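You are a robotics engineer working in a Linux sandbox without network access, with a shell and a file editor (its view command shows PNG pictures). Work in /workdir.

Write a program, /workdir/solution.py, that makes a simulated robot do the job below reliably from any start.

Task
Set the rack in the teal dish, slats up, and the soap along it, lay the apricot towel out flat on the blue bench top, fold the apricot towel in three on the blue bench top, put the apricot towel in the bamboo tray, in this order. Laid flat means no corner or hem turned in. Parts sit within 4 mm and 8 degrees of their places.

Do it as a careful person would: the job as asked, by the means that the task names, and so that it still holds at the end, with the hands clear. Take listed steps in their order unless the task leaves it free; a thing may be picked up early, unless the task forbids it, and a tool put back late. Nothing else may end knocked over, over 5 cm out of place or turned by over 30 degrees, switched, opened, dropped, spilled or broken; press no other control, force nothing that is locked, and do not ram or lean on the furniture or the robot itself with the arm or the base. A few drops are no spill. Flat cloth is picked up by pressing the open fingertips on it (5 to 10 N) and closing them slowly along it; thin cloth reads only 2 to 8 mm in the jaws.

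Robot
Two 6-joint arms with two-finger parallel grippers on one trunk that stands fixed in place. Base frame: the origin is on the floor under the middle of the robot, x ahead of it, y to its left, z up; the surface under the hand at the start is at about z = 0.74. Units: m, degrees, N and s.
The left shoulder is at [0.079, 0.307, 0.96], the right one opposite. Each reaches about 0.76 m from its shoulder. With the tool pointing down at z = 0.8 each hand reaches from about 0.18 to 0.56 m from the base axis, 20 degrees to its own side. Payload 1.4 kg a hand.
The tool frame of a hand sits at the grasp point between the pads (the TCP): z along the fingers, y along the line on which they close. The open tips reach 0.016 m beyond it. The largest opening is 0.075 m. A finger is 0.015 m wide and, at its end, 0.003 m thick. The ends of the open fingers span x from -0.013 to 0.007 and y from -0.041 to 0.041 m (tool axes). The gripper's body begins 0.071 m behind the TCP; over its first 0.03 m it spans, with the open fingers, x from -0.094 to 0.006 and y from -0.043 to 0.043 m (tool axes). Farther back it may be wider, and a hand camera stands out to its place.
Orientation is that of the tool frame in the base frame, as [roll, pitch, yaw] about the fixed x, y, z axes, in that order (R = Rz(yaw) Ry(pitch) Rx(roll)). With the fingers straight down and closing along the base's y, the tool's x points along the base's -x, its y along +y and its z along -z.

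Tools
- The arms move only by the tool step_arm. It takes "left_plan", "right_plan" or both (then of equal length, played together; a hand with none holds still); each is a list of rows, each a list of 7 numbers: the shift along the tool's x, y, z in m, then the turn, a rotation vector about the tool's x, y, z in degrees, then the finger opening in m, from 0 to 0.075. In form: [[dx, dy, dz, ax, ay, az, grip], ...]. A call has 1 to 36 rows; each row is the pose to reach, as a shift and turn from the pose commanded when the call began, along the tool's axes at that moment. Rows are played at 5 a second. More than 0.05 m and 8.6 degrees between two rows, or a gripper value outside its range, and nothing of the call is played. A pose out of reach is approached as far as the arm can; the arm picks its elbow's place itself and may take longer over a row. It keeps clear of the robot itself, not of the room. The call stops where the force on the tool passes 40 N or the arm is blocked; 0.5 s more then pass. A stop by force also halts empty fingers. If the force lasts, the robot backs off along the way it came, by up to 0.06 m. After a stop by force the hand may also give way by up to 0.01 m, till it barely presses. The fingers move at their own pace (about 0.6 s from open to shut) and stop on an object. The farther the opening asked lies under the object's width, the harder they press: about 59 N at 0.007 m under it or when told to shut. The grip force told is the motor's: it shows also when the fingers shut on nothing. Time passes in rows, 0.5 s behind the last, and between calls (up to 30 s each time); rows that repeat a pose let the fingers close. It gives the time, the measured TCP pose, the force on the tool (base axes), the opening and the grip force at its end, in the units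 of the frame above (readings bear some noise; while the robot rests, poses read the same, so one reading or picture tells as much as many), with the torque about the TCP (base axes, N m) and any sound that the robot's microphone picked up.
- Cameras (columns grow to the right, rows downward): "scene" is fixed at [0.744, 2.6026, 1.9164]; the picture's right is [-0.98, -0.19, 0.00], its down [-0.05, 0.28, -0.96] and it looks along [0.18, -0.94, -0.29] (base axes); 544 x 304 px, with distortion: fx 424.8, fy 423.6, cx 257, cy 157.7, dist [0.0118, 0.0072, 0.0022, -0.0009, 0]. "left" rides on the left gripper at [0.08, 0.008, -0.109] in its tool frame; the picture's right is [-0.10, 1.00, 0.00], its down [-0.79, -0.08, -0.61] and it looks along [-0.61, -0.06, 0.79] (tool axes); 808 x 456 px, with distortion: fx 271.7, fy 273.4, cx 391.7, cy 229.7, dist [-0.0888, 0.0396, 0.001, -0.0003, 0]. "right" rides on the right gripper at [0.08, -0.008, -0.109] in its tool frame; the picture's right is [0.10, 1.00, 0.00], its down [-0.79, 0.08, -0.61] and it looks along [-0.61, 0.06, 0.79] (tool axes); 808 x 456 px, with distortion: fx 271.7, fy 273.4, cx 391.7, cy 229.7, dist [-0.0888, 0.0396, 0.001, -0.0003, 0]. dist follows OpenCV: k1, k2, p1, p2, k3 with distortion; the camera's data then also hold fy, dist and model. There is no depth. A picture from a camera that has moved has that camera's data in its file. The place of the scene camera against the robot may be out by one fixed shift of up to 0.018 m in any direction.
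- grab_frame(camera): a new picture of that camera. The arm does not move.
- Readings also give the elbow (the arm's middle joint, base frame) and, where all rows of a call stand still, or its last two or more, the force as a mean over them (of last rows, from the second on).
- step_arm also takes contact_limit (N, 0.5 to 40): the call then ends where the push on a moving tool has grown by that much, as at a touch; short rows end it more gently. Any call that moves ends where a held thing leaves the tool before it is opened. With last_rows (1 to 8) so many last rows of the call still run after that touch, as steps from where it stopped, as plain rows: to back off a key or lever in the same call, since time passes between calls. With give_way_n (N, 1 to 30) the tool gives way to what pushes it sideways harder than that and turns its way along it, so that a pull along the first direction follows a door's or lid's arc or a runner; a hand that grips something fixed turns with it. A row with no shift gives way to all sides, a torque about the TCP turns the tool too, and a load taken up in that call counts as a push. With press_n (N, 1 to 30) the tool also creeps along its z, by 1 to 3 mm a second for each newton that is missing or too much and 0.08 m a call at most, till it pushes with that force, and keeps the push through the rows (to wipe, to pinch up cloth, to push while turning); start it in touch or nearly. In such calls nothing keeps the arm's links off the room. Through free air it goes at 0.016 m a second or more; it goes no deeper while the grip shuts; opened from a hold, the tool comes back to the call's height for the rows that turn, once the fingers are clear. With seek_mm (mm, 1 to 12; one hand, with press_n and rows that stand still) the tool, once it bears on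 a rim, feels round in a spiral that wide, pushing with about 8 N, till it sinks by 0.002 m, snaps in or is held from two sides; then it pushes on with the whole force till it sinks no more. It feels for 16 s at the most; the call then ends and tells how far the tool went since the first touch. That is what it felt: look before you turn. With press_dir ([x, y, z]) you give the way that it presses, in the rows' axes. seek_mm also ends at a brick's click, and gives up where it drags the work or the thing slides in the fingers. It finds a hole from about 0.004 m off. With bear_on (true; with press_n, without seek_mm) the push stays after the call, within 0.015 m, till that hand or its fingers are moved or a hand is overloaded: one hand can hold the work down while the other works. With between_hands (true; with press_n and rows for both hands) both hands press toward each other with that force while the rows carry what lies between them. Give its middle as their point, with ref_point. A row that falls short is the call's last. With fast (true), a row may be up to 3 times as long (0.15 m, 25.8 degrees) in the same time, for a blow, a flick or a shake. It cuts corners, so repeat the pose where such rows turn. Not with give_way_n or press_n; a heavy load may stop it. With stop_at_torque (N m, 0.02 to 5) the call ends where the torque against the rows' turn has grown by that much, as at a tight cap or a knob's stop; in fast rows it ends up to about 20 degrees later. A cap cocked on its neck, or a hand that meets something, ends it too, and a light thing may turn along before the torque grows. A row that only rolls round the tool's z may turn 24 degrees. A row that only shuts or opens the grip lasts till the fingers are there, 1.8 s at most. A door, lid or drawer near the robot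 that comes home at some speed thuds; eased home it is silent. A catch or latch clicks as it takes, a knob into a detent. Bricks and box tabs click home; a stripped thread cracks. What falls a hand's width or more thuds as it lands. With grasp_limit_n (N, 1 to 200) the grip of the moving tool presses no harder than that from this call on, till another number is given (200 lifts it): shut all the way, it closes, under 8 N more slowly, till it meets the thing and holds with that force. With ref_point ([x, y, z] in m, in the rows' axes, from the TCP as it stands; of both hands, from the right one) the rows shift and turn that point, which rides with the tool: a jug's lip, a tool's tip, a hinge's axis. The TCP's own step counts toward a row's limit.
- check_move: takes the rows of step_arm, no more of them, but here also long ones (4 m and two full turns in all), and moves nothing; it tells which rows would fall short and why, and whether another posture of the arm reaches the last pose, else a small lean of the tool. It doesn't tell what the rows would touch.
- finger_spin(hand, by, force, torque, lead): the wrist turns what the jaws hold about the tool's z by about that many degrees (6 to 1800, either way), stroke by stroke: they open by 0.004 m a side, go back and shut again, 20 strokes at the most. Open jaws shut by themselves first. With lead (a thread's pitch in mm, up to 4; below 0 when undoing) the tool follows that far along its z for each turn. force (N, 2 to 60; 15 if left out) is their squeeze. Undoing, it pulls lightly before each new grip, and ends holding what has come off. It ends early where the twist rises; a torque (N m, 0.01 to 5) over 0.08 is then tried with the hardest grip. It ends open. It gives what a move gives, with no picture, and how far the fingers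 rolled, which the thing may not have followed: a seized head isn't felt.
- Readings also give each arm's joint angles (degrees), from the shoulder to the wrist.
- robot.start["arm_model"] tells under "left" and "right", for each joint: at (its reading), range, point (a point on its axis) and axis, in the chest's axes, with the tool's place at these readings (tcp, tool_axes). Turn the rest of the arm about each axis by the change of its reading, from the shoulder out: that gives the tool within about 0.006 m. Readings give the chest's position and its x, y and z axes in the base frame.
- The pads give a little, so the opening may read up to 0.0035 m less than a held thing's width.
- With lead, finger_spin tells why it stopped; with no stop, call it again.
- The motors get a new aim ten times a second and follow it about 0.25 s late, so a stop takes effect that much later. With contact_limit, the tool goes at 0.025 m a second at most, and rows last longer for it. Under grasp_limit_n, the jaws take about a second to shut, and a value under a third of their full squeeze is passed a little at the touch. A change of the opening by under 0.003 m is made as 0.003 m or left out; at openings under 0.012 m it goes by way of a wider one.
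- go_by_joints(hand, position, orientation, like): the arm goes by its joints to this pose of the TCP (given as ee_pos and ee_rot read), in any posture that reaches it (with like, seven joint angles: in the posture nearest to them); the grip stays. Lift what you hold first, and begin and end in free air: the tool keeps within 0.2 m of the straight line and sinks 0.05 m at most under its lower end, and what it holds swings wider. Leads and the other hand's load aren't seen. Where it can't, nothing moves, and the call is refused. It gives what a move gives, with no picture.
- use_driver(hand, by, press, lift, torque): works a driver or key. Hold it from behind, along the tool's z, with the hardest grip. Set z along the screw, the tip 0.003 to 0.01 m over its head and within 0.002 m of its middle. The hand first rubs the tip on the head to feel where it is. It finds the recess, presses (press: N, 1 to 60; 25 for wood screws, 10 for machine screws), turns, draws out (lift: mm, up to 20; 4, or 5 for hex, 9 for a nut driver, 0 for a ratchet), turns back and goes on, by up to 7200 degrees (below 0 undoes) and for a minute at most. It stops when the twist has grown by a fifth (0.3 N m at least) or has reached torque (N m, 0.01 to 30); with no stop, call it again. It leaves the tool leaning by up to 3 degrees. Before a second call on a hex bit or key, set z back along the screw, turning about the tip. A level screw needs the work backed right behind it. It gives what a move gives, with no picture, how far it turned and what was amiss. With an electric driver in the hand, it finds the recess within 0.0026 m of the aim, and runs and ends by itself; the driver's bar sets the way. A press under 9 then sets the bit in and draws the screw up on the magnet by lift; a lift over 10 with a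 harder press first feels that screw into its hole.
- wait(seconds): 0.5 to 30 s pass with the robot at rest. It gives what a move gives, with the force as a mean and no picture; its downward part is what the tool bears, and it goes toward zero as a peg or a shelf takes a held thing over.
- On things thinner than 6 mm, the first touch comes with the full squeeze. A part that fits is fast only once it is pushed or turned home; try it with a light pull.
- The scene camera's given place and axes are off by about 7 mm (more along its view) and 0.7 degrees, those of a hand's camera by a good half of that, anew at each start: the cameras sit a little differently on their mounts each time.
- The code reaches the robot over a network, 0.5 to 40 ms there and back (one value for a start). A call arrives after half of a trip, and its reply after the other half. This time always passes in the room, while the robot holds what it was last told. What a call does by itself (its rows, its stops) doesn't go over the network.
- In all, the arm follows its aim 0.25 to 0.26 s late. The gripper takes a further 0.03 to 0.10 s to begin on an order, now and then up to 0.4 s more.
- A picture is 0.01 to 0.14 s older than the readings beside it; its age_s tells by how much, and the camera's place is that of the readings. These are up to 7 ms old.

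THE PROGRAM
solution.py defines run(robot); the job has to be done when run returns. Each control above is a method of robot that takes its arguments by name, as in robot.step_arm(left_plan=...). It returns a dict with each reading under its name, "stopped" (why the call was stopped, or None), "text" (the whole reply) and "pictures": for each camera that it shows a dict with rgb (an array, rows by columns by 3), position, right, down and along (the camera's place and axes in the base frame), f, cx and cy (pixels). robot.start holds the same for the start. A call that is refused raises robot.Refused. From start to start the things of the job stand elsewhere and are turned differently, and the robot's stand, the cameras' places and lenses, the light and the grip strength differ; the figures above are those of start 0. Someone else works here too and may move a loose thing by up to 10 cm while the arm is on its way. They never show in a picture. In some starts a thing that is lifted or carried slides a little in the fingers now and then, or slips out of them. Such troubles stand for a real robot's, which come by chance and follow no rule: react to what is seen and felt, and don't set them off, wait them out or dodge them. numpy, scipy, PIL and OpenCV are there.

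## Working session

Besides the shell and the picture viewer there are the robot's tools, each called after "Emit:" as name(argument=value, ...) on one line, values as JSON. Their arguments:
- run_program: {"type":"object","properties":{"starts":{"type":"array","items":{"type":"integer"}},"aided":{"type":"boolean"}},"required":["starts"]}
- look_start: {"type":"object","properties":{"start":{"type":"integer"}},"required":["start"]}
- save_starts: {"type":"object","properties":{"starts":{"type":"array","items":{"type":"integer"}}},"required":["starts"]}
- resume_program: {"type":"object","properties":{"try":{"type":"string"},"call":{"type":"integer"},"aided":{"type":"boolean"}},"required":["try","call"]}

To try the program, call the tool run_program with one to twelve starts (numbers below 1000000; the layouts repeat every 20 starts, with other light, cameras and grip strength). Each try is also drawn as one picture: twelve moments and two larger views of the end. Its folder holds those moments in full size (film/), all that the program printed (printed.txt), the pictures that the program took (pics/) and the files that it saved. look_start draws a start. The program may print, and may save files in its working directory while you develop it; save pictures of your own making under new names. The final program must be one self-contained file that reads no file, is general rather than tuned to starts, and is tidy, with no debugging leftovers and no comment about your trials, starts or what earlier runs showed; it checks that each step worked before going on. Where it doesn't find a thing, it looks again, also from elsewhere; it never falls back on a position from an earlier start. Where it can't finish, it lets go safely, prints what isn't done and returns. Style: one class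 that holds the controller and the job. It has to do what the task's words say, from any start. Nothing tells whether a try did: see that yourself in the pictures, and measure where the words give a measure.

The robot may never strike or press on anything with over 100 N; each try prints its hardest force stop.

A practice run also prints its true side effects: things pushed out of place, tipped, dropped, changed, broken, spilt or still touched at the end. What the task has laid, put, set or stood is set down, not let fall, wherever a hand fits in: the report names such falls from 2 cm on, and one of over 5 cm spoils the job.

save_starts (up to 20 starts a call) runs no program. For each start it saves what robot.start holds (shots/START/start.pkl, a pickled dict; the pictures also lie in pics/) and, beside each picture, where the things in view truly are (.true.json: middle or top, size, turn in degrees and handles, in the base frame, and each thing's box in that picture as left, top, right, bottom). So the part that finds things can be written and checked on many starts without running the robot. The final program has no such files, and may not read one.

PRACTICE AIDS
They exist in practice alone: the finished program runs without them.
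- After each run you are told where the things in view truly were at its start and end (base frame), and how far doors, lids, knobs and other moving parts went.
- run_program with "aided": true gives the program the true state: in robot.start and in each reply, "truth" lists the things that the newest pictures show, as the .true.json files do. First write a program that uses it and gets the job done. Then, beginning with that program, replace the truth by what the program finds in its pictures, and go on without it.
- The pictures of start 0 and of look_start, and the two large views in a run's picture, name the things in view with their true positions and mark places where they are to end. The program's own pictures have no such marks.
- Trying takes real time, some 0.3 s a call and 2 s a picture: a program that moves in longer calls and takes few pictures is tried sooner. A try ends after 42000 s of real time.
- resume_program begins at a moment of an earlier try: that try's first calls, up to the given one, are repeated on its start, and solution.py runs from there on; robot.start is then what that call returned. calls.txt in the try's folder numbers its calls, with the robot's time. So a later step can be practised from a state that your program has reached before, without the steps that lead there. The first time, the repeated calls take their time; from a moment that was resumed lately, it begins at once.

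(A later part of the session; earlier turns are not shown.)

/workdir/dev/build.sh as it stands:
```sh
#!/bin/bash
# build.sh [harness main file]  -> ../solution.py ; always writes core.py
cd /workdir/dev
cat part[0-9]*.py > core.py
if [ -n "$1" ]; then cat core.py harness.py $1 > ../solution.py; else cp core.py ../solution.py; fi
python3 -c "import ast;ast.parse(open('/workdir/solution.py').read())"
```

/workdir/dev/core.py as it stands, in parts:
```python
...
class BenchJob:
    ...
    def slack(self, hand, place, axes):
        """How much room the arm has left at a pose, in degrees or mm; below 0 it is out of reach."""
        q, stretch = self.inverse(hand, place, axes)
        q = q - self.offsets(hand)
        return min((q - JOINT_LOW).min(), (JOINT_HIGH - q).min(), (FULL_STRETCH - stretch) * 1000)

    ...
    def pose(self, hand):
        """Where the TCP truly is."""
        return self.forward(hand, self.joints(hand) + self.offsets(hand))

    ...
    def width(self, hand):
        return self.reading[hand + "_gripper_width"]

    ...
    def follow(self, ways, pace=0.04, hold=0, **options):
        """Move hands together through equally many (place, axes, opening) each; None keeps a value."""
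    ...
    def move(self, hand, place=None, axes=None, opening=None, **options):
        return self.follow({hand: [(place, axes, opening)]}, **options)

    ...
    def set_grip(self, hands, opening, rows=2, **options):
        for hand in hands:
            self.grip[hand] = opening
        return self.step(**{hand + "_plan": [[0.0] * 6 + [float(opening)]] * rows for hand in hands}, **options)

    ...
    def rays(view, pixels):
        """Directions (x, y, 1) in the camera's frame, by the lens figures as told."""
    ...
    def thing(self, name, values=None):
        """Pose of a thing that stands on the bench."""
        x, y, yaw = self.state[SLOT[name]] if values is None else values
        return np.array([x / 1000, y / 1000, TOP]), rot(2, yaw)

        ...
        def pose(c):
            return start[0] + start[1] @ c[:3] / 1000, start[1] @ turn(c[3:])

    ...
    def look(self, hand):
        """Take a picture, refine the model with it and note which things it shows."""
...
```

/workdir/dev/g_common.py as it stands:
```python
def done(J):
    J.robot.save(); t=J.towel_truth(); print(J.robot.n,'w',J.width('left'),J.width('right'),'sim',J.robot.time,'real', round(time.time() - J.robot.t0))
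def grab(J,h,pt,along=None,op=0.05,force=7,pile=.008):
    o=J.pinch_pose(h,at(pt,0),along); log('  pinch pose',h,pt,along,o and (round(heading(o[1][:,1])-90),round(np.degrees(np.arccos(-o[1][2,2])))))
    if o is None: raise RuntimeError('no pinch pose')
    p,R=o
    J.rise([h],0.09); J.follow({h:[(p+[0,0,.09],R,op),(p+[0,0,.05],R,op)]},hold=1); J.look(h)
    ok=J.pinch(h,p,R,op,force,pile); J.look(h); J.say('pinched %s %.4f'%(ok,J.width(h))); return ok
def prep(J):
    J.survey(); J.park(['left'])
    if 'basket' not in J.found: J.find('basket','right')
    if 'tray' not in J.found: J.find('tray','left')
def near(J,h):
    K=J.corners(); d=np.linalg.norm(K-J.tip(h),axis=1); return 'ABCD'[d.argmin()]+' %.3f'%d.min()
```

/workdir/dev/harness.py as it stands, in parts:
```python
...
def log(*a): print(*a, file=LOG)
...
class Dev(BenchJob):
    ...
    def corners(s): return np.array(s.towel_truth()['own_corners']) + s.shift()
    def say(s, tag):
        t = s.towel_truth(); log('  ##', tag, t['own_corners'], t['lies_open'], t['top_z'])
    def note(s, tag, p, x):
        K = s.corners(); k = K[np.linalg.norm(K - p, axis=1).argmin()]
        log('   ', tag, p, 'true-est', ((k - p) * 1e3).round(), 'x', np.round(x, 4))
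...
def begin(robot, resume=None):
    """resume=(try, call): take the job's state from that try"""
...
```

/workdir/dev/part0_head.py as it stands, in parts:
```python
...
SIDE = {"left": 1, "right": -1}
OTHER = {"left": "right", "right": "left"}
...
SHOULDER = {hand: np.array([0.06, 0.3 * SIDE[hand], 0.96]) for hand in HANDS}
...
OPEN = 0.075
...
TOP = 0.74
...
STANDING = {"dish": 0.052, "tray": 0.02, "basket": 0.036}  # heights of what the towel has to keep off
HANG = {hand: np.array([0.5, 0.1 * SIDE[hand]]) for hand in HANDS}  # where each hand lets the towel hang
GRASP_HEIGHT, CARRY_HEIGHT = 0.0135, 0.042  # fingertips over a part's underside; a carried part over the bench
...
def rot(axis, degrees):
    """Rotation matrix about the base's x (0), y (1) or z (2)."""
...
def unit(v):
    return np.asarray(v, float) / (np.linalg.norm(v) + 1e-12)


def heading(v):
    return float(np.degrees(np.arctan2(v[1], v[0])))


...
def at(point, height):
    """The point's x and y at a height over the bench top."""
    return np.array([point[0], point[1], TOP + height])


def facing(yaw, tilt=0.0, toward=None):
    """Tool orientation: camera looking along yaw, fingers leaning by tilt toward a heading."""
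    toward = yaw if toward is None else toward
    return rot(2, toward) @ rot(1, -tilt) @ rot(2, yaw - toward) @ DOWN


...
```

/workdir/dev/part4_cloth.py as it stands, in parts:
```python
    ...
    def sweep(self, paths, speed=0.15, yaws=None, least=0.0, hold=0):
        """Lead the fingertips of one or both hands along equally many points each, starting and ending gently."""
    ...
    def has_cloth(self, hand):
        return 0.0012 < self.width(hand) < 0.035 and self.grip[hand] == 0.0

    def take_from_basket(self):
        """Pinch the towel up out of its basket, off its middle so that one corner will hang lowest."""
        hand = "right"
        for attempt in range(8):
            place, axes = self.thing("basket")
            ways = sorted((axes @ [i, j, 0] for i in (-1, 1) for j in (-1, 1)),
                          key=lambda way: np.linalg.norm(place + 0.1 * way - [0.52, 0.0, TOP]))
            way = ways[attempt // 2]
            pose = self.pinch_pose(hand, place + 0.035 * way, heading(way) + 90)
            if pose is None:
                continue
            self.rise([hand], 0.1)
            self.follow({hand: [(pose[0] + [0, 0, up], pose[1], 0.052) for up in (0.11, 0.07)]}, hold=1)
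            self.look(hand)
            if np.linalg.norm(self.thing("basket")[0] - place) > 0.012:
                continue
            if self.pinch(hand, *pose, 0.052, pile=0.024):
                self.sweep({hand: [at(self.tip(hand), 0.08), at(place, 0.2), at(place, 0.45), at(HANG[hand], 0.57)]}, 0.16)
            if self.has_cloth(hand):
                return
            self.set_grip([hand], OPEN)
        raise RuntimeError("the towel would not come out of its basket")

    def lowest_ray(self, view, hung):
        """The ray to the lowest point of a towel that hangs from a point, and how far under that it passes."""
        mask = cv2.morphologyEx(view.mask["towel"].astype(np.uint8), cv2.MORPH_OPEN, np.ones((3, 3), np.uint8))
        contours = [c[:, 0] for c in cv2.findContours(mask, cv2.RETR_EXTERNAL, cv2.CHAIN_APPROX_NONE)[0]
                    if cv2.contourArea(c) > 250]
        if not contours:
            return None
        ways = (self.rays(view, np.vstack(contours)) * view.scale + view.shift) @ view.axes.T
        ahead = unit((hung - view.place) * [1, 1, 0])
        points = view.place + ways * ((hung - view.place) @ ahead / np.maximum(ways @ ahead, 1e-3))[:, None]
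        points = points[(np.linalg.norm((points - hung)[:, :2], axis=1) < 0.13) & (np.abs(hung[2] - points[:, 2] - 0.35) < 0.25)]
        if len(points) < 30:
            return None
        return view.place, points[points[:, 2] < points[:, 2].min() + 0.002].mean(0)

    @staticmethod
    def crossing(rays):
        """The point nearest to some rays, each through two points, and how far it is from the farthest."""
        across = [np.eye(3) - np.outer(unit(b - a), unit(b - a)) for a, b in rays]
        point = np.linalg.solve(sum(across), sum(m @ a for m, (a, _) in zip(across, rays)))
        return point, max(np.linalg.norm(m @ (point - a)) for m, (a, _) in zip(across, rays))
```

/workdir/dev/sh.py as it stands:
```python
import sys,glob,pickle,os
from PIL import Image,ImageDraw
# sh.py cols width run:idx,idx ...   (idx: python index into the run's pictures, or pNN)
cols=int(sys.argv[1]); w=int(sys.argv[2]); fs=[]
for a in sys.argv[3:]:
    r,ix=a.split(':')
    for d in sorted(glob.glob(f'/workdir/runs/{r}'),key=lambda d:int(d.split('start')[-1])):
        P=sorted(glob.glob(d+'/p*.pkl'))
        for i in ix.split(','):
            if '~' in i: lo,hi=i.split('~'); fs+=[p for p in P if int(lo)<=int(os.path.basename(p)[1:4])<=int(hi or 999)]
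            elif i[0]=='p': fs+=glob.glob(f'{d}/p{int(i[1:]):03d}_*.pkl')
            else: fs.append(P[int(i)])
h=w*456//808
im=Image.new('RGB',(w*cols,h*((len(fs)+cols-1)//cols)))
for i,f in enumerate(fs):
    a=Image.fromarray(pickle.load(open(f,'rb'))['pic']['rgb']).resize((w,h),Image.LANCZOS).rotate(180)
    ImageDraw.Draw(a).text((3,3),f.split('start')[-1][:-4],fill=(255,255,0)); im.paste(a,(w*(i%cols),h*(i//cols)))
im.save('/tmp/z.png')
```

View /tmp/z.png

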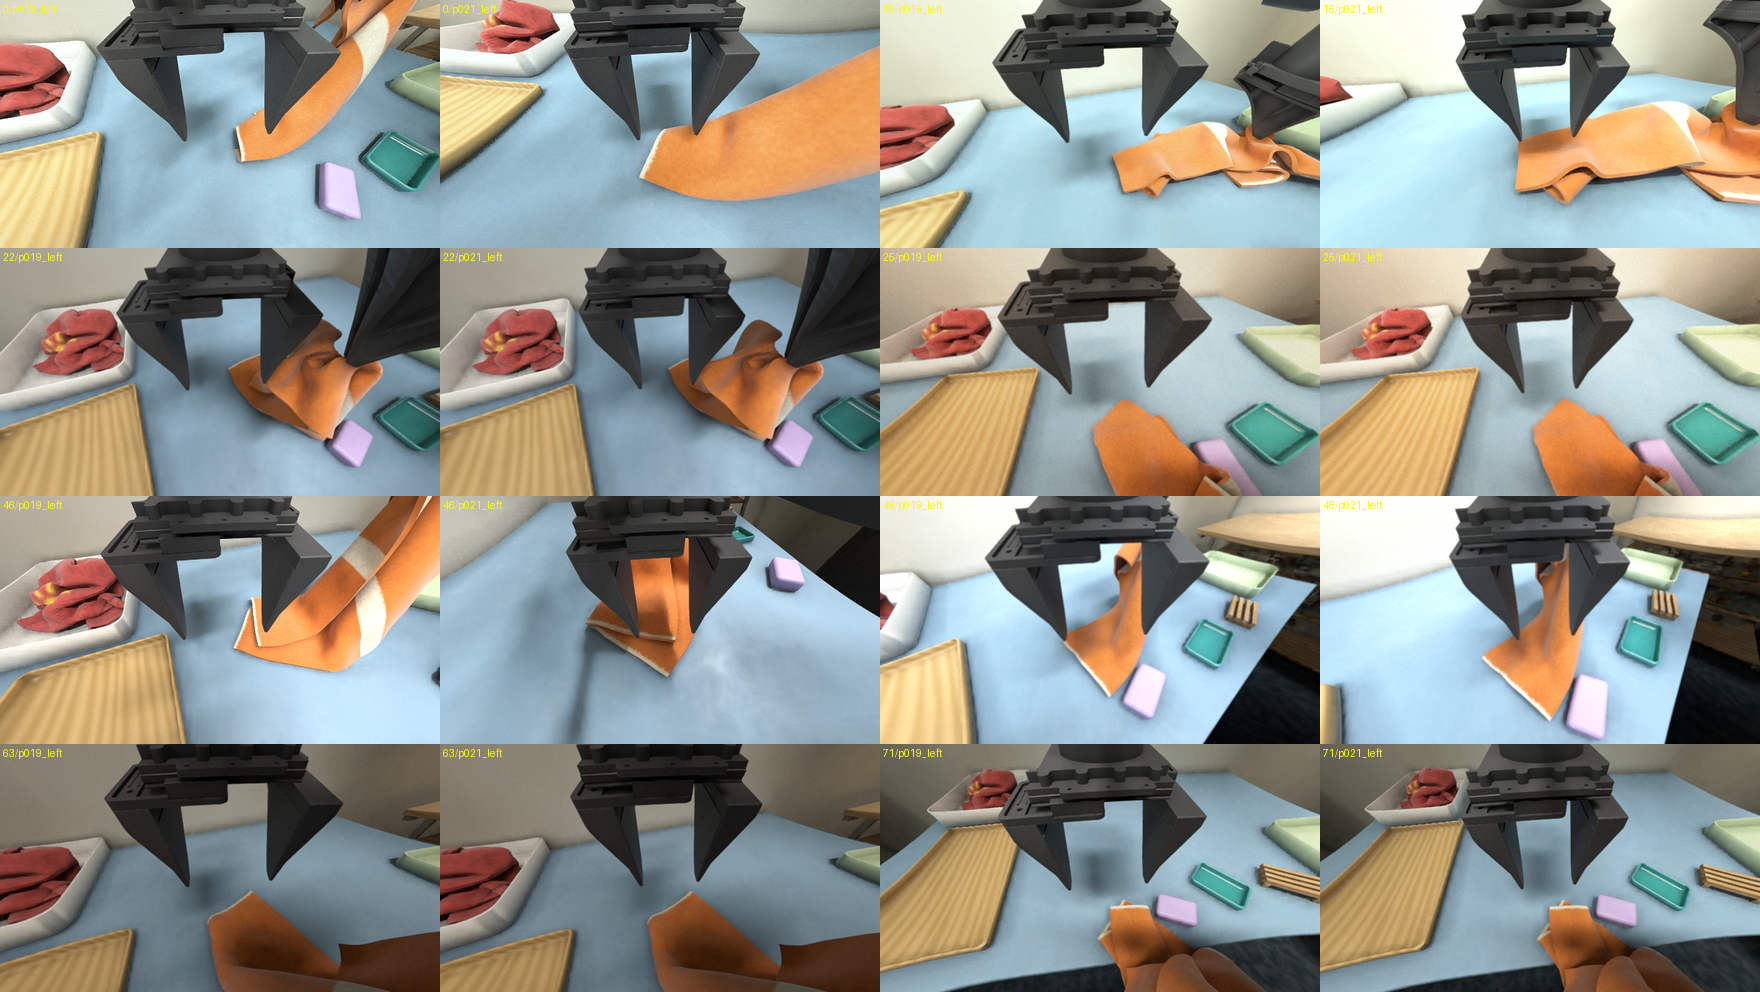

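```bash
cd /workdir/dev; python3 - <<'E'
c=open('part4_cloth.py').read()
a=c.index('    def lowest_ray'); b=c.index('    @staticmethod\n    def crossing')
c=c[:a]+'''    def lowest_end(self, view, hung, near):
        """How the lowest end of a towel that hangs from a point shows, taken to lie as far off as the point near.

        Gives the ray to its tip, and the width and middle of its lowest few centimetres.
        """
        mask = cv2.morphologyEx(view.mask["towel"].astype(np.uint8), cv2.MORPH_OPEN, np.ones((2, 2), np.uint8))
        contours = [c[:, 0] for c in cv2.findContours(mask, cv2.RETR_EXTERNAL, cv2.CHAIN_APPROX_NONE)[0]
                    if cv2.contourArea(c) > 150]
        if not contours:
            return None
        ways = (self.rays(view, np.vstack(contours)) * view.scale + view.shift) @ view.axes.T
        ahead = unit((near - view.place) * [1, 1, 0])
        points = view.place + ways * ((near - view.place) @ ahead / np.maximum(ways @ ahead, 1e-3))[:, None]
        points = points[(np.linalg.norm((points - hung)[:, :2], axis=1) < 0.16) & (np.abs(hung[2] - points[:, 2] - 0.36) < 0.2)]
        if len(points) < 30:
            return None
        tip = points[points[:, 2] < points[:, 2].min() + 0.002].mean(0)
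        sideways = np.cross([0, 0, 1], ahead)
        across = (points - tip)[points[:, 2] < tip[2] + 0.04] @ sideways
        across = across[np.abs(across) < 0.07]
        return SimpleNamespace(ray=(view.place, tip), width=np.ptp(across), yaw=heading(tip - view.place),
                               aside=sideways * np.clip((across.min() + across.max()) / 2, -0.02, 0.02))

'''+c[b:]+'''
    def sight_corner(self, hand, hung):
        """Look at the hanging towel's lowest corner from all sides that the hand reaches: (corner, sightings)."""
        radial, corner, sights = heading(hung - SHOULDER[hand]), at(hung, 0.2), []
        for swing in (35, 13, -10, -32, -55):
            yaw = radial + swing * SIDE[hand]
            back, tilt = (0.14, 62) if sights else (0.17, 52)
            middle = at((corner + hung) / 2, corner[2] - TOP + 0.06)
            self.move(hand, middle - back * rot(2, yaw)[:, 0], facing(yaw, tilt), OPEN, hold=1)
            sight = self.lowest_end(self.look(hand), hung, corner)
            if sight:
                sights.append(sight)
                corner = self.crossing([s.ray for s in sights[-3:]])[0] if len(sights) > 1 else sight.ray[1]
                self.note("sight", corner, (sight.yaw, sight.width))
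        if len(sights) < 3:
            return None, []
        while True:
            corner, misses = self.crossing([s.ray for s in sights])
            if misses.max() < 0.01 or len(sights) == 3:
                return corner, sorted(sights, key=lambda sight: sight.width)
            del sights[misses.argmax()]

    def take_lowest(self, hand):
        """Take the lowest corner of the towel that hangs from the other hand, edge on and in one layer."""
        holder = OTHER[hand]
        hung = self.tip(holder)
        corner, sights = self.sight_corner(hand, hung)
        for sight in sights[:3]:
            yaw = sight.yaw
            ahead = rot(2, yaw)[:, 0]
            axes = next((a for a in (facing(yaw, tilt) for tilt in (85, 78, 72))
                         if min(self.slack(hand, corner + [0, 0, 0.015] - back * ahead, a) for back in (0.0, 0.09)) > 3), None)
            if axes is None:
                continue
            now = self.pose(hand)[0]
            ring = [corner + [0, 0, 0.06] - 0.14 * rot(2, a)[:, 0] for a in np.linspace(heading(corner - now), yaw, 4)[1:]]
            self.follow({hand: [(p, facing(heading(corner - p), 66), OPEN) for p in ring]
                        + [(corner + [0, 0, 0.015] - 0.09 * ahead, axes, OPEN)]}, hold=2)
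            fresh = self.lowest_end(self.look(hand), hung, corner)
            if fresh is None:
                continue
            goal = fresh.ray[1] + fresh.aside + [0, 0, 0.015] + 0.004 * ahead
            self.note("fresh", fresh.ray[1], (yaw, fresh.width))
            self.follow({hand: [(goal - 0.06 * ahead, axes, None), (goal, axes, None)]}, pace=0.02, hold=1)
            self.note("at", self.look(hand) and self.pose(hand)[0], 0)
            self.set_grip([hand], 0.0, 3, grasp_limit_n=200)
            if self.has_cloth(hand) and self.width(hand) < 0.0055:
                return True
            self.set_grip([hand], OPEN, 2)
            self.move(hand, goal - 0.1 * ahead, axes, pace=0.025)
        return False
'''
c=c.replace('''and how far it is from the farthest."""''','''and how far it is from each."""''').replace('''return point, max(np.linalg.norm(m @ (point - a)) for m, (a, _) in zip(across, rays))''','''return point, np.array([np.linalg.norm(m @ (point - a)) for m, (a, _) in zip(across, rays)])''')
c=c.replace("at(HANG[hand], 0.57)","at(HANG[hand], 0.585)")
open('part4_cloth.py','w').write(c)
h=open('part0_head.py').read()
h=h.replace("np.array([0.5, 0.1 * SIDE[hand]])","np.array([0.52, 0.03 * SIDE[hand]])")
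open('part0_head.py','w').write(h)
E
cat > /tmp/m.py <<'E'
def run(robot):
    J = begin(robot)
    try:
        prep(J); J.take_from_basket(); J.say('hung')
        ok=J.take_lowest('left'); J.say('K1 %s '%ok+near(J,'left')+' R '+near(J,'right'))
        if ok:
            L,R=J.tip('left'),J.tip('right'); n=np.linalg.norm(L-R); k=np.linalg.norm(J.corners()-L,axis=1).argmin(); b=[1,0,3,2][k]
            x=max(.46,J.thing('dish')[0][0]+.105); pl=[];pr=[]
            e0=unit(R-L); e1=unit([0,-1,.2]); L1=at((x,.17),.31)
            for t in np.arange(1,7)/6:
                l=L+(L1-L)*[t,t,t*t]; pl.append(l); pr.append(l+unit(e0*(1-t)+e1*t)*n*.97)
            J.sweep({'left':pl,'right':pr},.13); J.say('spread'); J.look('left'); J.look('right')
            d=e1*n*.97; pl=[at((x,.17),.23),at((x+.13,.17),.10)]
            J.sweep({'left':pl,'right':[p+d for p in pl]},.1); J.say('laid'); J.look('left'); J.look('right')
            J.sweep({'left':[at((x+.14,.2),.08)],'right':[at((x+.14,-.1),.04)]},.1)
            J.set_grip(['right'],OPEN,2); J.sweep({'right':[J.tip('right')+[-.02,-.01,.05],at((x-.05,-.1),.17)]},.15); J.look('right'); J.say('released')
            K=J.corners(); w=unit((unit(K[k]-K[b])+unit(K[[2,3,0,1][k]]-K[b]))*[1,1,0])
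            if grab(J,'right',K[b]+w*.036,heading(w)+90,.052):
                J.sweep({'left':[at((.55,.16),.2),at((.53,.125),.5)],'right':[at((.55,-.06),.2),at((.53,-.115),.5)]},.14); J.say('curtain L '+near(J,'left')+' R '+near(J,'right')); J.look('left')
    except RuntimeError as e: print(e)
    done(J)
E
cat g_common.py /tmp/m.py > m.py; ./build.sh m.py
```

```text
(no output)
```

Emit:
run_program(starts=[0,2,8,11,16,6], aided=true)

```text
start 0: the program ran to its end; ended at 75 s after 48 calls; force stops 0; side effects: apricot towel is still touched; picture: runs/015_start0/film.png
truly, at the start (base frame, m): teal soap dish middle [0.384, -0.089, 0.748], turned 101.0 degrees; slatted soap rack middle [0.335, -0.215, 0.751], turned -17.0 degrees; lavender guest soap middle [0.389, 0.048, 0.752], turned -44.0 degrees; apricot towel middle [0.417, -0.38, 0.76], its own corners [[0.327, -0.283, 0.769], [0.322, -0.463, 0.747], [0.497, -0.479, 0.782], [0.511, -0.29, 0.747]], 31% lying open; blue bench top top [0.628, 0.07, 0.74], turned -90.0 degrees; guest tray top [0.472, 0.482, 0.745], turned -92.0 degrees; towel basket middle [0.419, -0.38, 0.757], turned -92.0 degrees; bamboo tray middle [0.472, 0.482, 0.75], turned -92.0 degrees
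truly, at the end (base frame, m): teal soap dish middle [0.384, -0.089, 0.748], turned 101.0 degrees; slatted soap rack middle [0.335, -0.215, 0.751], turned -17.0 degrees; lavender guest soap middle [0.389, 0.048, 0.752], turned -44.0 degrees; apricot towel middle [0.664, 0.113, 0.776], its own corners [[0.705, 0.269, 0.743], [0.617, 0.252, 0.82], [0.505, -0.011, 0.743], [0.744, -0.111, 0.743]], 52% lying open; blue bench top top [0.628, 0.07, 0.74], turned -90.0 degrees; guest tray top [0.472, 0.482, 0.745], turned -92.0 degrees; bamboo tray middle [0.472, 0.482, 0.75], turned -92.0 degrees; towel basket middle [0.419, -0.38, 0.757], turned -92.0 degrees; flush valve board middle [0.638, 0.07, 0.548], turned -90.0 degrees; small red t-shirt middle [0.825, 0.536, 0.774], its own corners (two of the hem, then the upper outer ends) [[0.836, 0.504, 0.752], [0.843, 0.53, 0.745], [0.911, 0.594, 0.745], [0.725, 0.509, 0.746]], the middle of its top edge [0.808, 0.58, 0.746], 21% lying open; dry washing basket middle [0.823, 0.535, 0.765], turned -90.0 degrees
no pinch pose
48 w 0.0023 0.075 sim 74.5 real 765

start 2: the program ran to its end; ended at 82 s after 49 calls; force stops 0; side effects: apricot towel is still touched; picture: runs/015_start2/film.png
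truly, at the start (base frame, m): teal soap dish middle [0.275, -0.086, 0.748], turned -85.0 degrees; slatted soap rack middle [0.271, -0.209, 0.751], turned -92.0 degrees; lavender guest soap middle [0.29, 0.054, 0.752], turned 110.0 degrees; apricot towel middle [0.328, -0.382, 0.76], its own corners [[0.225, -0.3, 0.769], [0.247, -0.479, 0.747], [0.423, -0.468, 0.782], [0.408, -0.279, 0.747]], 31% lying open; blue bench top top [0.528, 0.07, 0.74], turned -90.0 degrees; guest tray top [0.37, 0.478, 0.745], turned -85.0 degrees; towel basket middle [0.33, -0.382, 0.757], turned -83.0 degrees
truly, at the end (base frame, m): teal soap dish middle [0.275, -0.086, 0.748], turned -85.0 degrees; slatted soap rack middle [0.271, -0.209, 0.751], turned -92.0 degrees; lavender guest soap middle [0.29, 0.054, 0.752], turned 110.0 degrees; apricot towel middle [0.6, 0.042, 0.865], its own corners [[0.532, -0.068, 0.963], [0.518, 0.144, 1.024], [0.541, -0.063, 0.743], [0.711, -0.006, 0.743]], 22% lying open; blue bench top top [0.528, 0.07, 0.74], turned -90.0 degrees; guest tray top [0.37, 0.478, 0.745], turned -85.0 degrees; towel basket middle [0.33, -0.382, 0.757], turned -83.0 degrees
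49 w 0.003 0.0037 sim 81.8 real 987

start 8: the program ran to its end; ended at 73 s after 41 calls; force stops 0; side effects: apricot towel is still touched; picture: runs/015_start8/film.png
truly, at the start (base frame, m): teal soap dish middle [0.404, -0.127, 0.748], turned -80.0 degrees; slatted soap rack middle [0.401, -0.27, 0.751], turned -75.0 degrees; lavender guest soap middle [0.417, 0.038, 0.752], turned -66.0 degrees; apricot towel middle [0.505, -0.445, 0.76], its own corners [[0.408, -0.356, 0.769], [0.418, -0.536, 0.747], [0.594, -0.537, 0.782], [0.592, -0.347, 0.747]], 30% lying open; blue bench top top [0.678, 0.02, 0.74], turned -90.0 degrees; guest tray top [0.53, 0.359, 0.745], turned -86.0 degrees; bamboo tray middle [0.53, 0.359, 0.75], turned -86.0 degrees; towel basket middle [0.507, -0.445, 0.757], turned -87.0 degrees
truly, at the end (base frame, m): teal soap dish middle [0.404, -0.127, 0.748], turned -80.0 degrees; slatted soap rack middle [0.401, -0.27, 0.751], turned -75.0 degrees; lavender guest soap middle [0.417, 0.038, 0.752], turned -66.0 degrees; apricot towel middle [0.672, 0.071, 0.775], its own corners [[0.615, 0.093, 0.745], [0.625, 0.224, 0.829], [0.72, -0.07, 0.754], [0.679, -0.004, 0.748]], 29% lying open; blue bench top top [0.678, 0.02, 0.74], turned -90.0 degrees; guest tray top [0.53, 0.359, 0.745], turned -86.0 degrees; bamboo tray middle [0.53, 0.359, 0.75], turned -86.0 degrees; small red t-shirt middle [0.876, 0.458, 0.774], its own corners (two of the hem, then the upper outer ends) [[0.888, 0.427, 0.752], [0.894, 0.453, 0.745], [0.961, 0.519, 0.745], [0.776, 0.429, 0.746]], the middle of its top edge [0.858, 0.502, 0.746], 21% lying open; dry washing basket middle [0.874, 0.458, 0.765], turned -89.0 degrees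; flush valve board middle [0.688, 0.02, 0.548], turned -90.0 degrees; towel basket middle [0.507, -0.445, 0.757], turned -87.0 degrees
no pinch pose
41 w 0.0031 0.0748 sim 73.3 real 753

start 11: the program ran to its end; ended at 61 s after 41 calls; force stops 0; side effects: apricot towel is still touched; picture: runs/015_start11/film.png
truly, at the start (base frame, m): teal soap dish middle [0.431, 0.084, 0.748], turned 41.0 degrees; slatted soap rack middle [0.416, -0.059, 0.751], turned 56.0 degrees; lavender guest soap middle [0.392, 0.199, 0.752], turned 64.0 degrees; apricot towel middle [0.481, -0.249, 0.76], its own corners [[0.397, -0.148, 0.769], [0.382, -0.328, 0.747], [0.556, -0.353, 0.782], [0.58, -0.164, 0.747]], 31% lying open; blue bench top top [0.678, 0.22, 0.74], turned -90.0 degrees; guest tray top [0.532, 0.622, 0.745], turned -89.0 degrees; towel basket middle [0.483, -0.25, 0.757], turned -95.0 degrees
truly, at the end (base frame, m): teal soap dish middle [0.431, 0.084, 0.748], turned 41.0 degrees; slatted soap rack middle [0.416, -0.059, 0.751], turned 56.0 degrees; lavender guest soap middle [0.392, 0.199, 0.752], turned 64.0 degrees; apricot towel middle [0.676, 0.04, 0.78], its own corners [[0.714, 0.157, 0.743], [0.626, 0.187, 0.81], [0.555, -0.108, 0.743], [0.702, -0.164, 0.743]], 36% lying open; blue bench top top [0.678, 0.22, 0.74], turned -90.0 degrees; guest tray top [0.532, 0.622, 0.745], turned -89.0 degrees; towel basket middle [0.483, -0.25, 0.757], turned -95.0 degrees; flush valve board middle [0.688, 0.22, 0.548], turned -90.0 degrees; large float middle [0.603, 0.455, 0.552], turned -90.0 degrees
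no pinch pose
41 w 0.0024 0.0749 sim 60.7 real 615

start 16: the program ran to its end; ended at 40 s after 26 calls; force stops 0; side effects: apricot towel is still touched; picture: runs/015_start16/film.png
truly, at the start (base frame, m): teal soap dish middle [0.425, 0.071, 0.748], turned -166.0 degrees; slatted soap rack middle [0.421, -0.135, 0.751], turned 114.0 degrees; lavender guest soap middle [0.422, 0.183, 0.752], turned -92.0 degrees; apricot towel middle [0.594, -0.266, 0.76], its own corners [[0.485, -0.192, 0.769], [0.521, -0.369, 0.747], [0.696, -0.344, 0.782], [0.665, -0.156, 0.747]], 31% lying open; blue bench top top [0.678, 0.17, 0.74], turned -90.0 degrees; guest tray top [0.515, 0.531, 0.745], turned -93.0 degrees; bamboo tray middle [0.515, 0.531, 0.75], turned -93.0 degrees
truly, at the end (base frame, m): teal soap dish middle [0.425, 0.071, 0.748], turned -166.0 degrees; slatted soap rack middle [0.421, -0.135, 0.751], turned 114.0 degrees; lavender guest soap middle [0.422, 0.183, 0.752], turned -92.0 degrees; apricot towel middle [0.566, -0.016, 1.239], its own corners [[0.545, -0.005, 1.168], [0.592, -0.001, 1.145], [0.628, -0.013, 1.126], [0.551, 0.049, 1.152]], 15% lying open; blue bench top top [0.678, 0.17, 0.74], turned -90.0 degrees; guest tray top [0.515, 0.531, 0.745], turned -93.0 degrees
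26 w 0.075 0.0067 sim 40.4 real 474

start 6: the program ran to its end; ended at 90 s after 49 calls; force stops 0; side effects: apricot towel is still touched; picture: runs/015_start6/film.png
truly, at the start (base frame, m): teal soap dish middle [0.337, -0.116, 0.748], turned 12.0 degrees; slatted soap rack middle [0.307, -0.271, 0.751], turned -137.0 degrees; lavender guest soap middle [0.303, 0.044, 0.752], turned 62.0 degrees; apricot towel middle [0.512, -0.345, 0.76], its own corners [[0.381, -0.328, 0.769], [0.493, -0.469, 0.747], [0.637, -0.369, 0.782], [0.526, -0.215, 0.747]], 32% lying open; blue bench top top [0.578, 0.02, 0.74], turned -90.0 degrees; guest tray top [0.435, 0.388, 0.745], turned -89.0 degrees; bamboo tray middle [0.435, 0.388, 0.75], turned -89.0 degrees; towel basket middle [0.513, -0.343, 0.757], turned -52.0 degrees
truly, at the end (base frame, m): teal soap dish middle [0.337, -0.116, 0.748], turned 12.0 degrees; slatted soap rack middle [0.307, -0.271, 0.751], turned -137.0 degrees; lavender guest soap middle [0.303, 0.044, 0.752], turned 62.0 degrees; apricot towel middle [0.588, 0.015, 0.839], its own corners [[0.527, -0.065, 0.939], [0.537, 0.147, 0.973], [0.57, -0.052, 0.743], [0.709, -0.047, 0.743]], 25% lying open; blue bench top top [0.578, 0.02, 0.74], turned -90.0 degrees; guest tray top [0.435, 0.388, 0.745], turned -89.0 degrees; towel basket middle [0.513, -0.344, 0.757], turned -52.0 degrees; bamboo tray middle [0.435, 0.388, 0.75], turned -89.0 degrees; small red t-shirt middle [0.771, 0.463, 0.774], its own corners (two of the hem, then the upper outer ends) [[0.782, 0.431, 0.752], [0.789, 0.457, 0.745], [0.858, 0.521, 0.745], [0.671, 0.438, 0.746]], the middle of its top edge [0.755, 0.507, 0.746], 21% lying open
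49 w 0.0034 0.0042 sim 90.1 real 1108
```

```bash
cd /workdir; cat > dev/lg.sh <<'E'
#!/bin/bash
# lg.sh run-glob regex [cols]
for r in $(ls -d /workdir/runs/$1 | sort -t t -k3 -n); do echo "== ${r##*/}"; grep -v '^[0-9]* look' $r/log.txt | sed 's/play_rows<//; s/\], \[/|/g; s/, /,/g; s/0\./\./g' | grep -E "$2" | cut -c1-${3:-140}; done
E
chmod +x dev/lg.sh; dev/lg.sh '015*' '## (hung|K1|spread|laid|curt|pinched)|fresh|  at |set_grip<take_l|stopped' 150; python3 dev/sh.py 5 380 '015_start0:-5,-4,-3,-2,-1' '015_start11:-5,-4,-3,-2,-1' '015_start2:-8,-7,-4,-3,-1' '015_start6:-8,-7,-4,-3,-1'
```

```text
== 015_start0
  ## hung [[.592,-.047,1.0|.483,-.006,.944|.567,-.068,1.07|.587,-.004,1.151]] .13 1.299
    fresh [ .488 -.01   .946] true-est [-2.  . -3.] x [-97.02    .011]
    at [ .494 -.012  .954] true-est [-16.  -7. -1.] x 0
31 47.9 set_grip<take_lowest 3 L[ .493 -.028  .213] w.0065 F[1.0,.0,.3] 
32 49.2 set_grip<take_lowest 2 L[ .492 -.028  .211] w.0749 F[1.2,-.2,1.1] 
    fresh [ .487 -.01   .942] true-est [-2. -5. -1.] x [-73.299   .034]
    at [ .488 -.015  .952] true-est [-18. -12.  -9.] x 0
38 57.5 set_grip<take_lowest 3 L[ .493 -.03   .211] w.0025 F[-1.8,.7,.9] 
  ## K1 True B .018 R D .161 [[.576,-.005,.995|.486,-.017,.943|.571,-.057,1.07|.563,.024,1.15]] .11 1.299
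  ## spread [[.549,.088,.987|.472,.148,1.055|.444,-.121,.91|.549,-.159,.976]] .17 1.147
  ## laid [[.682,.091,.787|.6,.153,.848|.532,-.101,.743|.656,-.161,.752]] .19 .937
== 015_start2
  ## hung [[.553,.01,.996|.472,-.037,.949|.573,-.07,1.163|.551,.012,1.28]] .12 1.333
    fresh [ .47  -.029  .953] true-est [ 2.  2. -5.] x [-3.634  .061]
    at [ .478 -.017  .965] true-est [  5.  -3. -17.] x 0
31 5.8 set_grip<take_lowest 3 L[ .495 -.018  .223] w.0030 F[-.7,.5,.2] 
  ## K1 True B .032 R D .059 [[.56,.004,.996|.467,-.017,.952|.57,-.071,1.164|.548,.012,1.278]] .11 1.334
  ## spread [[.484,.033,.895|.439,.17,1.075|.464,-.168,.967|.516,-.09,1.087]] .17 1.152
  ## laid [[.547,.025,.744|.566,.165,.863|.593,-.176,.747|.649,-.112,.86]] .18 .929
  ## pinched True .0037 [[.579,.098,.746|.584,.214,.855|.553,-.079,.743|.691,-.078,.743]] .28 .876
  ## curtain L B .036 R A .025 [[.532,-.067,.962|.518,.144,1.025|.541,-.062,.743|.711,-.006,.743]] .22 1.053
== 015_start6
  ## hung [[.538,.018,.967|.575,-.054,.899|.597,-.066,1.129|.588,.009,1.289]] .14 1.323
    fresh [ .583 -.047  .901] true-est [-5. -7. -2.] x [-22.116   .06 ]
    at [ .596 -.031  .909] true-est [-14. -3.  -9.] x 0
31 56.2 set_grip<take_lowest 3 L[ .611 -.037  .167] w.0034 F[-1.4,.7,.7] 
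  ## K1 True B .023 R D .062 [[.578,-.024,.967|.594,-.032,.9|.597,-.071,1.13|.585,.009,1.281]] .12 1.322
  ## spread [[.527,.051,.882|.447,.158,1.056|.496,-.078,.992|.538,-.15,1.103]] .18 1.161
  ## laid [[.546,.048,.743|.58,.178,.85|.594,-.141,.75|.658,-.192,.873]] .21 .938
  ## pinched True .0042 [[.566,.085,.755|.592,.219,.831|.609,-.07,.744|.626,-.18,.747]] .35 .881
  ## curtain L B .017 R A .034 [[.527,-.065,.939|.537,.147,.973|.57,-.052,.743|.709,-.047,.743]] .25 1.015
== 015_start8
  ## hung [[.564,.021,.987|.474,-.007,.936|.578,-.072,1.126|.537,.028,1.223]] .14 1.308
    fresh [ .476 -.012  .944] true-est [ 5. -4. -8.] x [.796 .044]
    at [ .481 -.004  .957] true-est [  6.  -1. -19.] x 0
31 56.2 set_grip<take_lowest 3 L[ .498 -.005  .217] w.0031 F[-1.1,.2,.8] 
  ## K1 True B .026 R D .090 [[.562,.01,.987|.474,-.009,.938|.575,-.07,1.127|.536,.031,1.226]] .12 1.309
  ## spread [[.54,.049,.895|.476,.165,1.064|.534,-.138,.939|.542,-.055,1.067]] .16 1.139
  ## laid [[.592,.048,.744|.61,.161,.857|.696,-.12,.748|.676,-.087,.835]] .18 .919
== 015_start11
  ## hung [[.579,-.023,.991|.47,-.006,.942|.572,-.045,1.076|.556,.018,1.139]] .14 1.293
    fresh [ .463 -.02   .948] true-est [ 2.  2. -7.] x [-74.751   .08 ]
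    at [ .481 -.02   .962] true-est [-23.   3. -2.] x 0
31 43.2 set_grip<take_lowest 3 L[ .485 -.036  .22 ] w.0024 F[-.6,1.7,.1] 
  ## K1 True B .032 R D .155 [[.576,-.019,.992|.484,-.009,.943|.571,-.042,1.076|.553,.02,1.14]] .14 1.294
  ## spread [[.575,.101,.98|.503,.155,1.064|.51,-.118,.91|.583,-.14,.976]] .16 1.147
  ## laid [[.698,.092,.773|.63,.155,.851|.57,-.104,.743|.694,-.136,.757]] .17 .933
38 56.3 sweep 11 L[.643 .178 .056] w.0024 F[2.7,-2.6,-.3] R[ .683 -.073  .079] w.0038 F[.3,1.6,1.0] stopped in row 11 (right hand): the arm was blocke
== 015_start16
  ## hung [[.544,-.004,1.168|.591,.001,1.144|.62,-.009,1.126|.55,.05,1.152]] .14 1.321
  ## K1 False D .083 R A .115 [[.545,-.005,1.168|.592,-.001,1.145|.628,-.013,1.126|.551,.049,1.152]] .15 1.321
```

View /tmp/z.png

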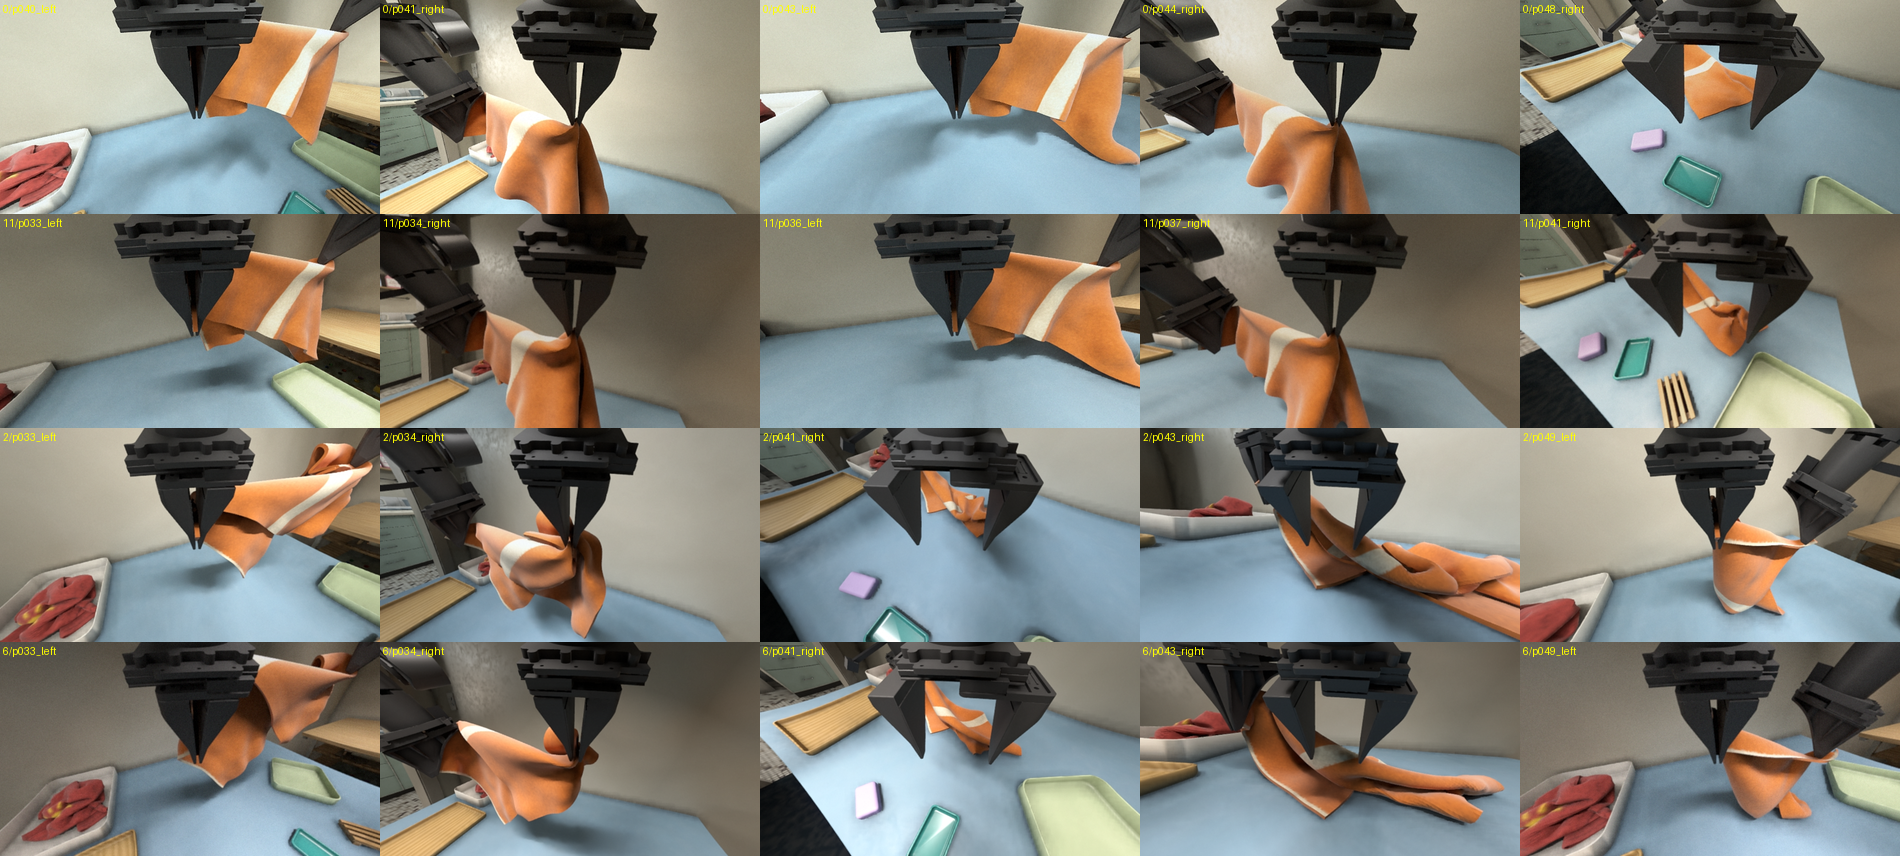

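```bash
cd /workdir; for s in 2 6; do tail -n 14 runs/015_start$s/log.txt | grep -v look | sed 's/play_rows<//' | cut -c1-190; done; for s in 0 11 8; do grep -E "released|blocked|^[0-9]+ [0-9.]+ play_rows<sweep" runs/015_start$s/log.txt | cut -c1-190; done; grep -E 'press|move<pinch' runs/015_start16/log.txt | cut -c1-150; dev/lg.sh '015*' sight | head -32
```

```text
40 68.0 sweep 13 R[ 0.411 -0.105  0.169] w0.0747 F[5.8, 3.1, 1.6] 
  ## released [[0.549, 0.088, 0.745], [0.584, 0.213, 0.855], [0.554, -0.095, 0.743], [0.691, -0.078, 0.743]] 0.3 0.876
  pinch pose right [0.583 0.091 0.745] 88.31239177944222 (14, 42)
42 70.7 grab 9 R[0.579 0.092 0.048] w0.0517 F[-3.9, -4.1, 0.3] 
44 72.1 move<pinch 3 R[0.582 0.093 0.014] w0.0517 F[3.7, 3.4, 0.3] 
45 74.2 press<pinch<grab 8 R[0.589 0.099 0.01 ] w0.0516 F[-4.2, -3.0, 4.1] 
46 78.2 press<pinch<grab 7 R[0.602 0.109 0.01 ] w0.0037 F[-3.8, -2.0, 7.6] 
  ## pinched True 0.0037 [[0.579, 0.098, 0.746], [0.584, 0.214, 0.855], [0.553, -0.079, 0.743], [0.691, -0.078, 0.743]] 0.28 0.876
48 81.8 sweep 25 L[0.541 0.139 0.261] w0.0030 F[6.7, -4.6, 2.2] R[ 0.553 -0.056  0.215] w0.0037 F[-1.9, 1.5, -0.5] 
  ## curtain L B 0.036 R A 0.025 [[0.532, -0.067, 0.962], [0.518, 0.144, 1.025], [0.541, -0.062, 0.743], [0.711, -0.006, 0.743]] 0.22 1.053
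40 73.2 sweep 13 R[ 0.41  -0.1    0.172] w0.0749 F[2.5, 1.6, 0.7] 
  ## released [[0.537, 0.074, 0.743], [0.592, 0.217, 0.832], [0.611, -0.08, 0.744], [0.631, -0.189, 0.745]] 0.37 0.882
  pinch pose right [0.568 0.066 0.743] 78.24928273746033 (-2, 39)
42 76.0 grab 9 R[0.568 0.068 0.062] w0.0521 F[3.5, 3.5, 0.2] 
44 77.5 move<pinch 4 R[0.568 0.068 0.013] w0.0521 F[-2.9, -2.7, 1.2] 
45 79.6 press<pinch<grab 8 R[0.576 0.075 0.008] w0.0521 F[-2.4, -2.6, 4.9] 
46 86.8 press<pinch<grab 7 R[0.594 0.088 0.008] w0.0042 F[-0.3, 1.6, 8.2] 
  ## pinched True 0.0042 [[0.566, 0.085, 0.755], [0.592, 0.219, 0.831], [0.609, -0.07, 0.744], [0.626, -0.18, 0.747]] 0.35 0.881
48 90.1 sweep 24 L[0.547 0.146 0.223] w0.0034 F[5.3, -2.4, 0.8] R[ 0.55  -0.055  0.182] w0.0042 F[-3.7, -0.4, -0.5] 
  ## curtain L B 0.017 R A 0.034 [[0.527, -0.065, 0.939], [0.537, 0.147, 0.973], [0.57, -0.052, 0.743], [0.709, -0.047, 0.743]] 0.25 1.015
16 28.0 play_rows<sweep<take_from_basket 32 R[ 0.526 -0.035  0.554] w0.0032 F[0.5, -0.8, 1.0] 
39 62.0 play_rows<sweep 20 L[0.487 0.151 0.306] w0.0023 F[3.1, -5.6, 3.4] R[ 0.499 -0.132  0.39 ] w0.0032 F[0.9, 3.2, -0.1] 
42 66.9 play_rows<sweep 19 L[0.614 0.156 0.1  ] w0.0025 F[-7.1, -6.6, -1.4] R[ 0.622 -0.135  0.172] w0.0032 F[-3.8, 5.9, -0.6] 
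45 70.0 play_rows<sweep 11 L[0.615 0.193 0.065] w0.0023 F[-10.8, -8.0, -3.3] R[ 0.639 -0.096  0.059] w0.0032 F[5.0, 11.2, 2.2] 
47 74.5 play_rows<sweep 13 R[ 0.437 -0.101  0.169] w0.0750 F[3.5, 0.9, -0.3] 
  ## released [[0.705, 0.269, 0.743], [0.617, 0.252, 0.82], [0.505, -0.011, 0.743], [0.744, -0.111, 0.743]] 0.52 0.899
16 27.1 play_rows<sweep<take_from_basket 27 R[ 0.528 -0.031  0.545] w0.0036 F[-2.5, -1.8, -1.8] 
32 47.7 play_rows<sweep 20 L[0.523 0.15  0.31 ] w0.0024 F[-5.7, -3.0, -4.0] R[ 0.538 -0.118  0.388] w0.0038 F[6.5, 5.4, 4.5] 
35 52.5 play_rows<sweep 19 L[0.651 0.154 0.098] w0.0024 F[-8.6, -5.0, -1.8] R[ 0.657 -0.123  0.174] w0.0041 F[-3.0, 6.1, -1.3] 
38 56.3 play_rows<sweep 11 L[0.643 0.178 0.056] w0.0024 F[2.7, -2.6, -0.3] R[ 0.683 -0.073  0.079] w0.0038 F[0.3, 1.6, 1.0] stopped in row 11 (right hand): the arm was blocked; the com
40 60.7 play_rows<sweep 13 R[ 0.479 -0.102  0.171] w0.0749 F[-1.2, -0.9, -1.5] 
  ## released [[0.714, 0.157, 0.743], [0.626, 0.187, 0.81], [0.555, -0.108, 0.743], [0.702, -0.164, 0.743]] 0.36 0.886
16 33.6 play_rows<sweep<take_from_basket 33 R[ 0.53  -0.036  0.549] w0.0035 F[-2.5, -1.3, -3.0] 
32 60.5 play_rows<sweep 19 L[0.51  0.161 0.307] w0.0031 F[-7.5, -1.4, -4.7] R[ 0.519 -0.13   0.382] w0.0035 F[-5.7, -1.3, -6.3] 
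35 65.2 play_rows<sweep 18 L[0.64  0.16  0.099] w0.0031 F[-10.1, -1.4, -1.5] R[ 0.645 -0.138  0.169] w0.0035 F[-7.4, 2.2, -0.2] 
38 68.6 play_rows<sweep 11 L[0.646 0.197 0.068] w0.0031 F[0.5, -5.0, -1.4] R[ 0.662 -0.097  0.054] w0.0033 F[7.3, 5.5, 0.4] 
40 73.3 play_rows<sweep 13 R[ 0.464 -0.102  0.174] w0.0748 F[-5.0, -2.5, -1.2] 
  ## released [[0.615, 0.093, 0.745], [0.625, 0.224, 0.829], [0.72, -0.07, 0.754], [0.679, -0.004, 0.748]] 0.29 0.886
13 15.4 play_rows<move<pinch 3 R[ 0.555 -0.242  0.032] w0.0520 F[0.7, 0.3, 1.5] 
14 17.5 press<pinch<take_from_basket 8 R[ 0.559 -0.24   0.018] w0.0520 F[-1.4, 0.3, 3.8] 
15 24.8 press<pinch<take_from_basket 7 R[ 0.561 -0.242  0.013] w0.0080 F[2.4, -0.1, 9.9] 
== 015_start0
17 31.1 move<sight_corner 13 L[ .369 -.033  .251] w.0750 F[.7,1.9,-.3] 
    sight [ .527 -.008  .943] true-est [-39.  -3.   .] x [1.803 .075]
19 32.9 move<sight_corner 5 L[.412 .026 .262] w.0750 F[1.1,-1.4,.6] 
    sight [ .486 -.009  .95 ] true-est [ 1. -3. -7.] x [-26.04    .083]
21 34.7 move<sight_corner 5 L[.418 .068 .266] w.0750 F[-.2,-.9,-1.0] 
    sight [ .485 -.009  .951] true-est [ 1.  . -7.] x [-48.987   .076]
23 36.2 move<sight_corner 4 L[.459 .095 .266] w.0750 F[-2.7,-.5,-1.1] 
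    sight [ .486 -.009  .95 ] true-est [-. -. -7.] x [-73.299   .049]
25 38.0 move<sight_corner 5 L[.507 .103 .267] w.0750 F[-4.5,-.4,-1.9] 
    sight [ .488 -.014  .949] true-est [-3.  4. -6.] x [-97.02   .02]
== 015_start2
17 31.2 move<sight_corner 13 L[ .369 -.034  .25 ] w.0750 F[.0,3.1,-1.1] 
    sight [ .527 -.035  .942] true-est [-5.   5.   6.] x [-3.634  .06 ]
19 33.0 move<sight_corner 5 L[.412 .009 .261] w.0750 F[1.4,-2.6,.1] 
    sight [ .475 -.032  .952] true-est [-2.  3. -4.] x [-28.901   .081]
21 34.8 move<sight_corner 5 L[.416 .055 .269] w.0750 F[-1.4,-.1,-1.6] 
    sight [ .473 -.032  .953] true-est [ .  2. -5.] x [-52.572   .089]
23 36.3 move<sight_corner 4 L[.452 .084 .264] w.0750 F[-2.5,-.7,.1] 
    sight [ .47  -.029  .953] true-est [ 3.  1. -5.] x [-75.854   .088]
25 38.1 move<sight_corner 5 L[.501 .094 .265] w.0750 F[-4.7,-.8,-1.6] 
    sight [ .47  -.027  .953] true-est [ 4. -1. -5.] x [-99.318   .073]
== 015_start6
17 37.1 move<sight_corner 13 L[ .373 -.034  .25 ] w.0749 F[-1.8,2.3,.1] 
    sight [ .534 -.04   .944] true-est [11. 41. 21.] x [-3.361  .063]
19 38.8 move<sight_corner 5 L[.418 .008 .26 ] w.0749 F[.6,-2.0,.1] 
    sight [ .56  -.039  .926] true-est [ 19. -18. -27.] x [-22.116   .044]
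21 4.5 move<sight_corner 5 L[.458 .05  .235] w.0749 F[-3.7,1.4,-1.9] 
    sight [ .573 -.041  .917] true-est [  3. -14. -18.] x [-43.746   .067]
23 42.1 move<sight_corner 4 L[.507 .077 .231] w.0749 F[-4.6,.3,-.2] 
    sight [ .581 -.046  .905] true-est [-2. -9. -6.] x [-65.025   .081]
25 44.0 move<sight_corner 5 L[.56  .085 .219] w.0749 F[6.9,.6,1.7] 
```

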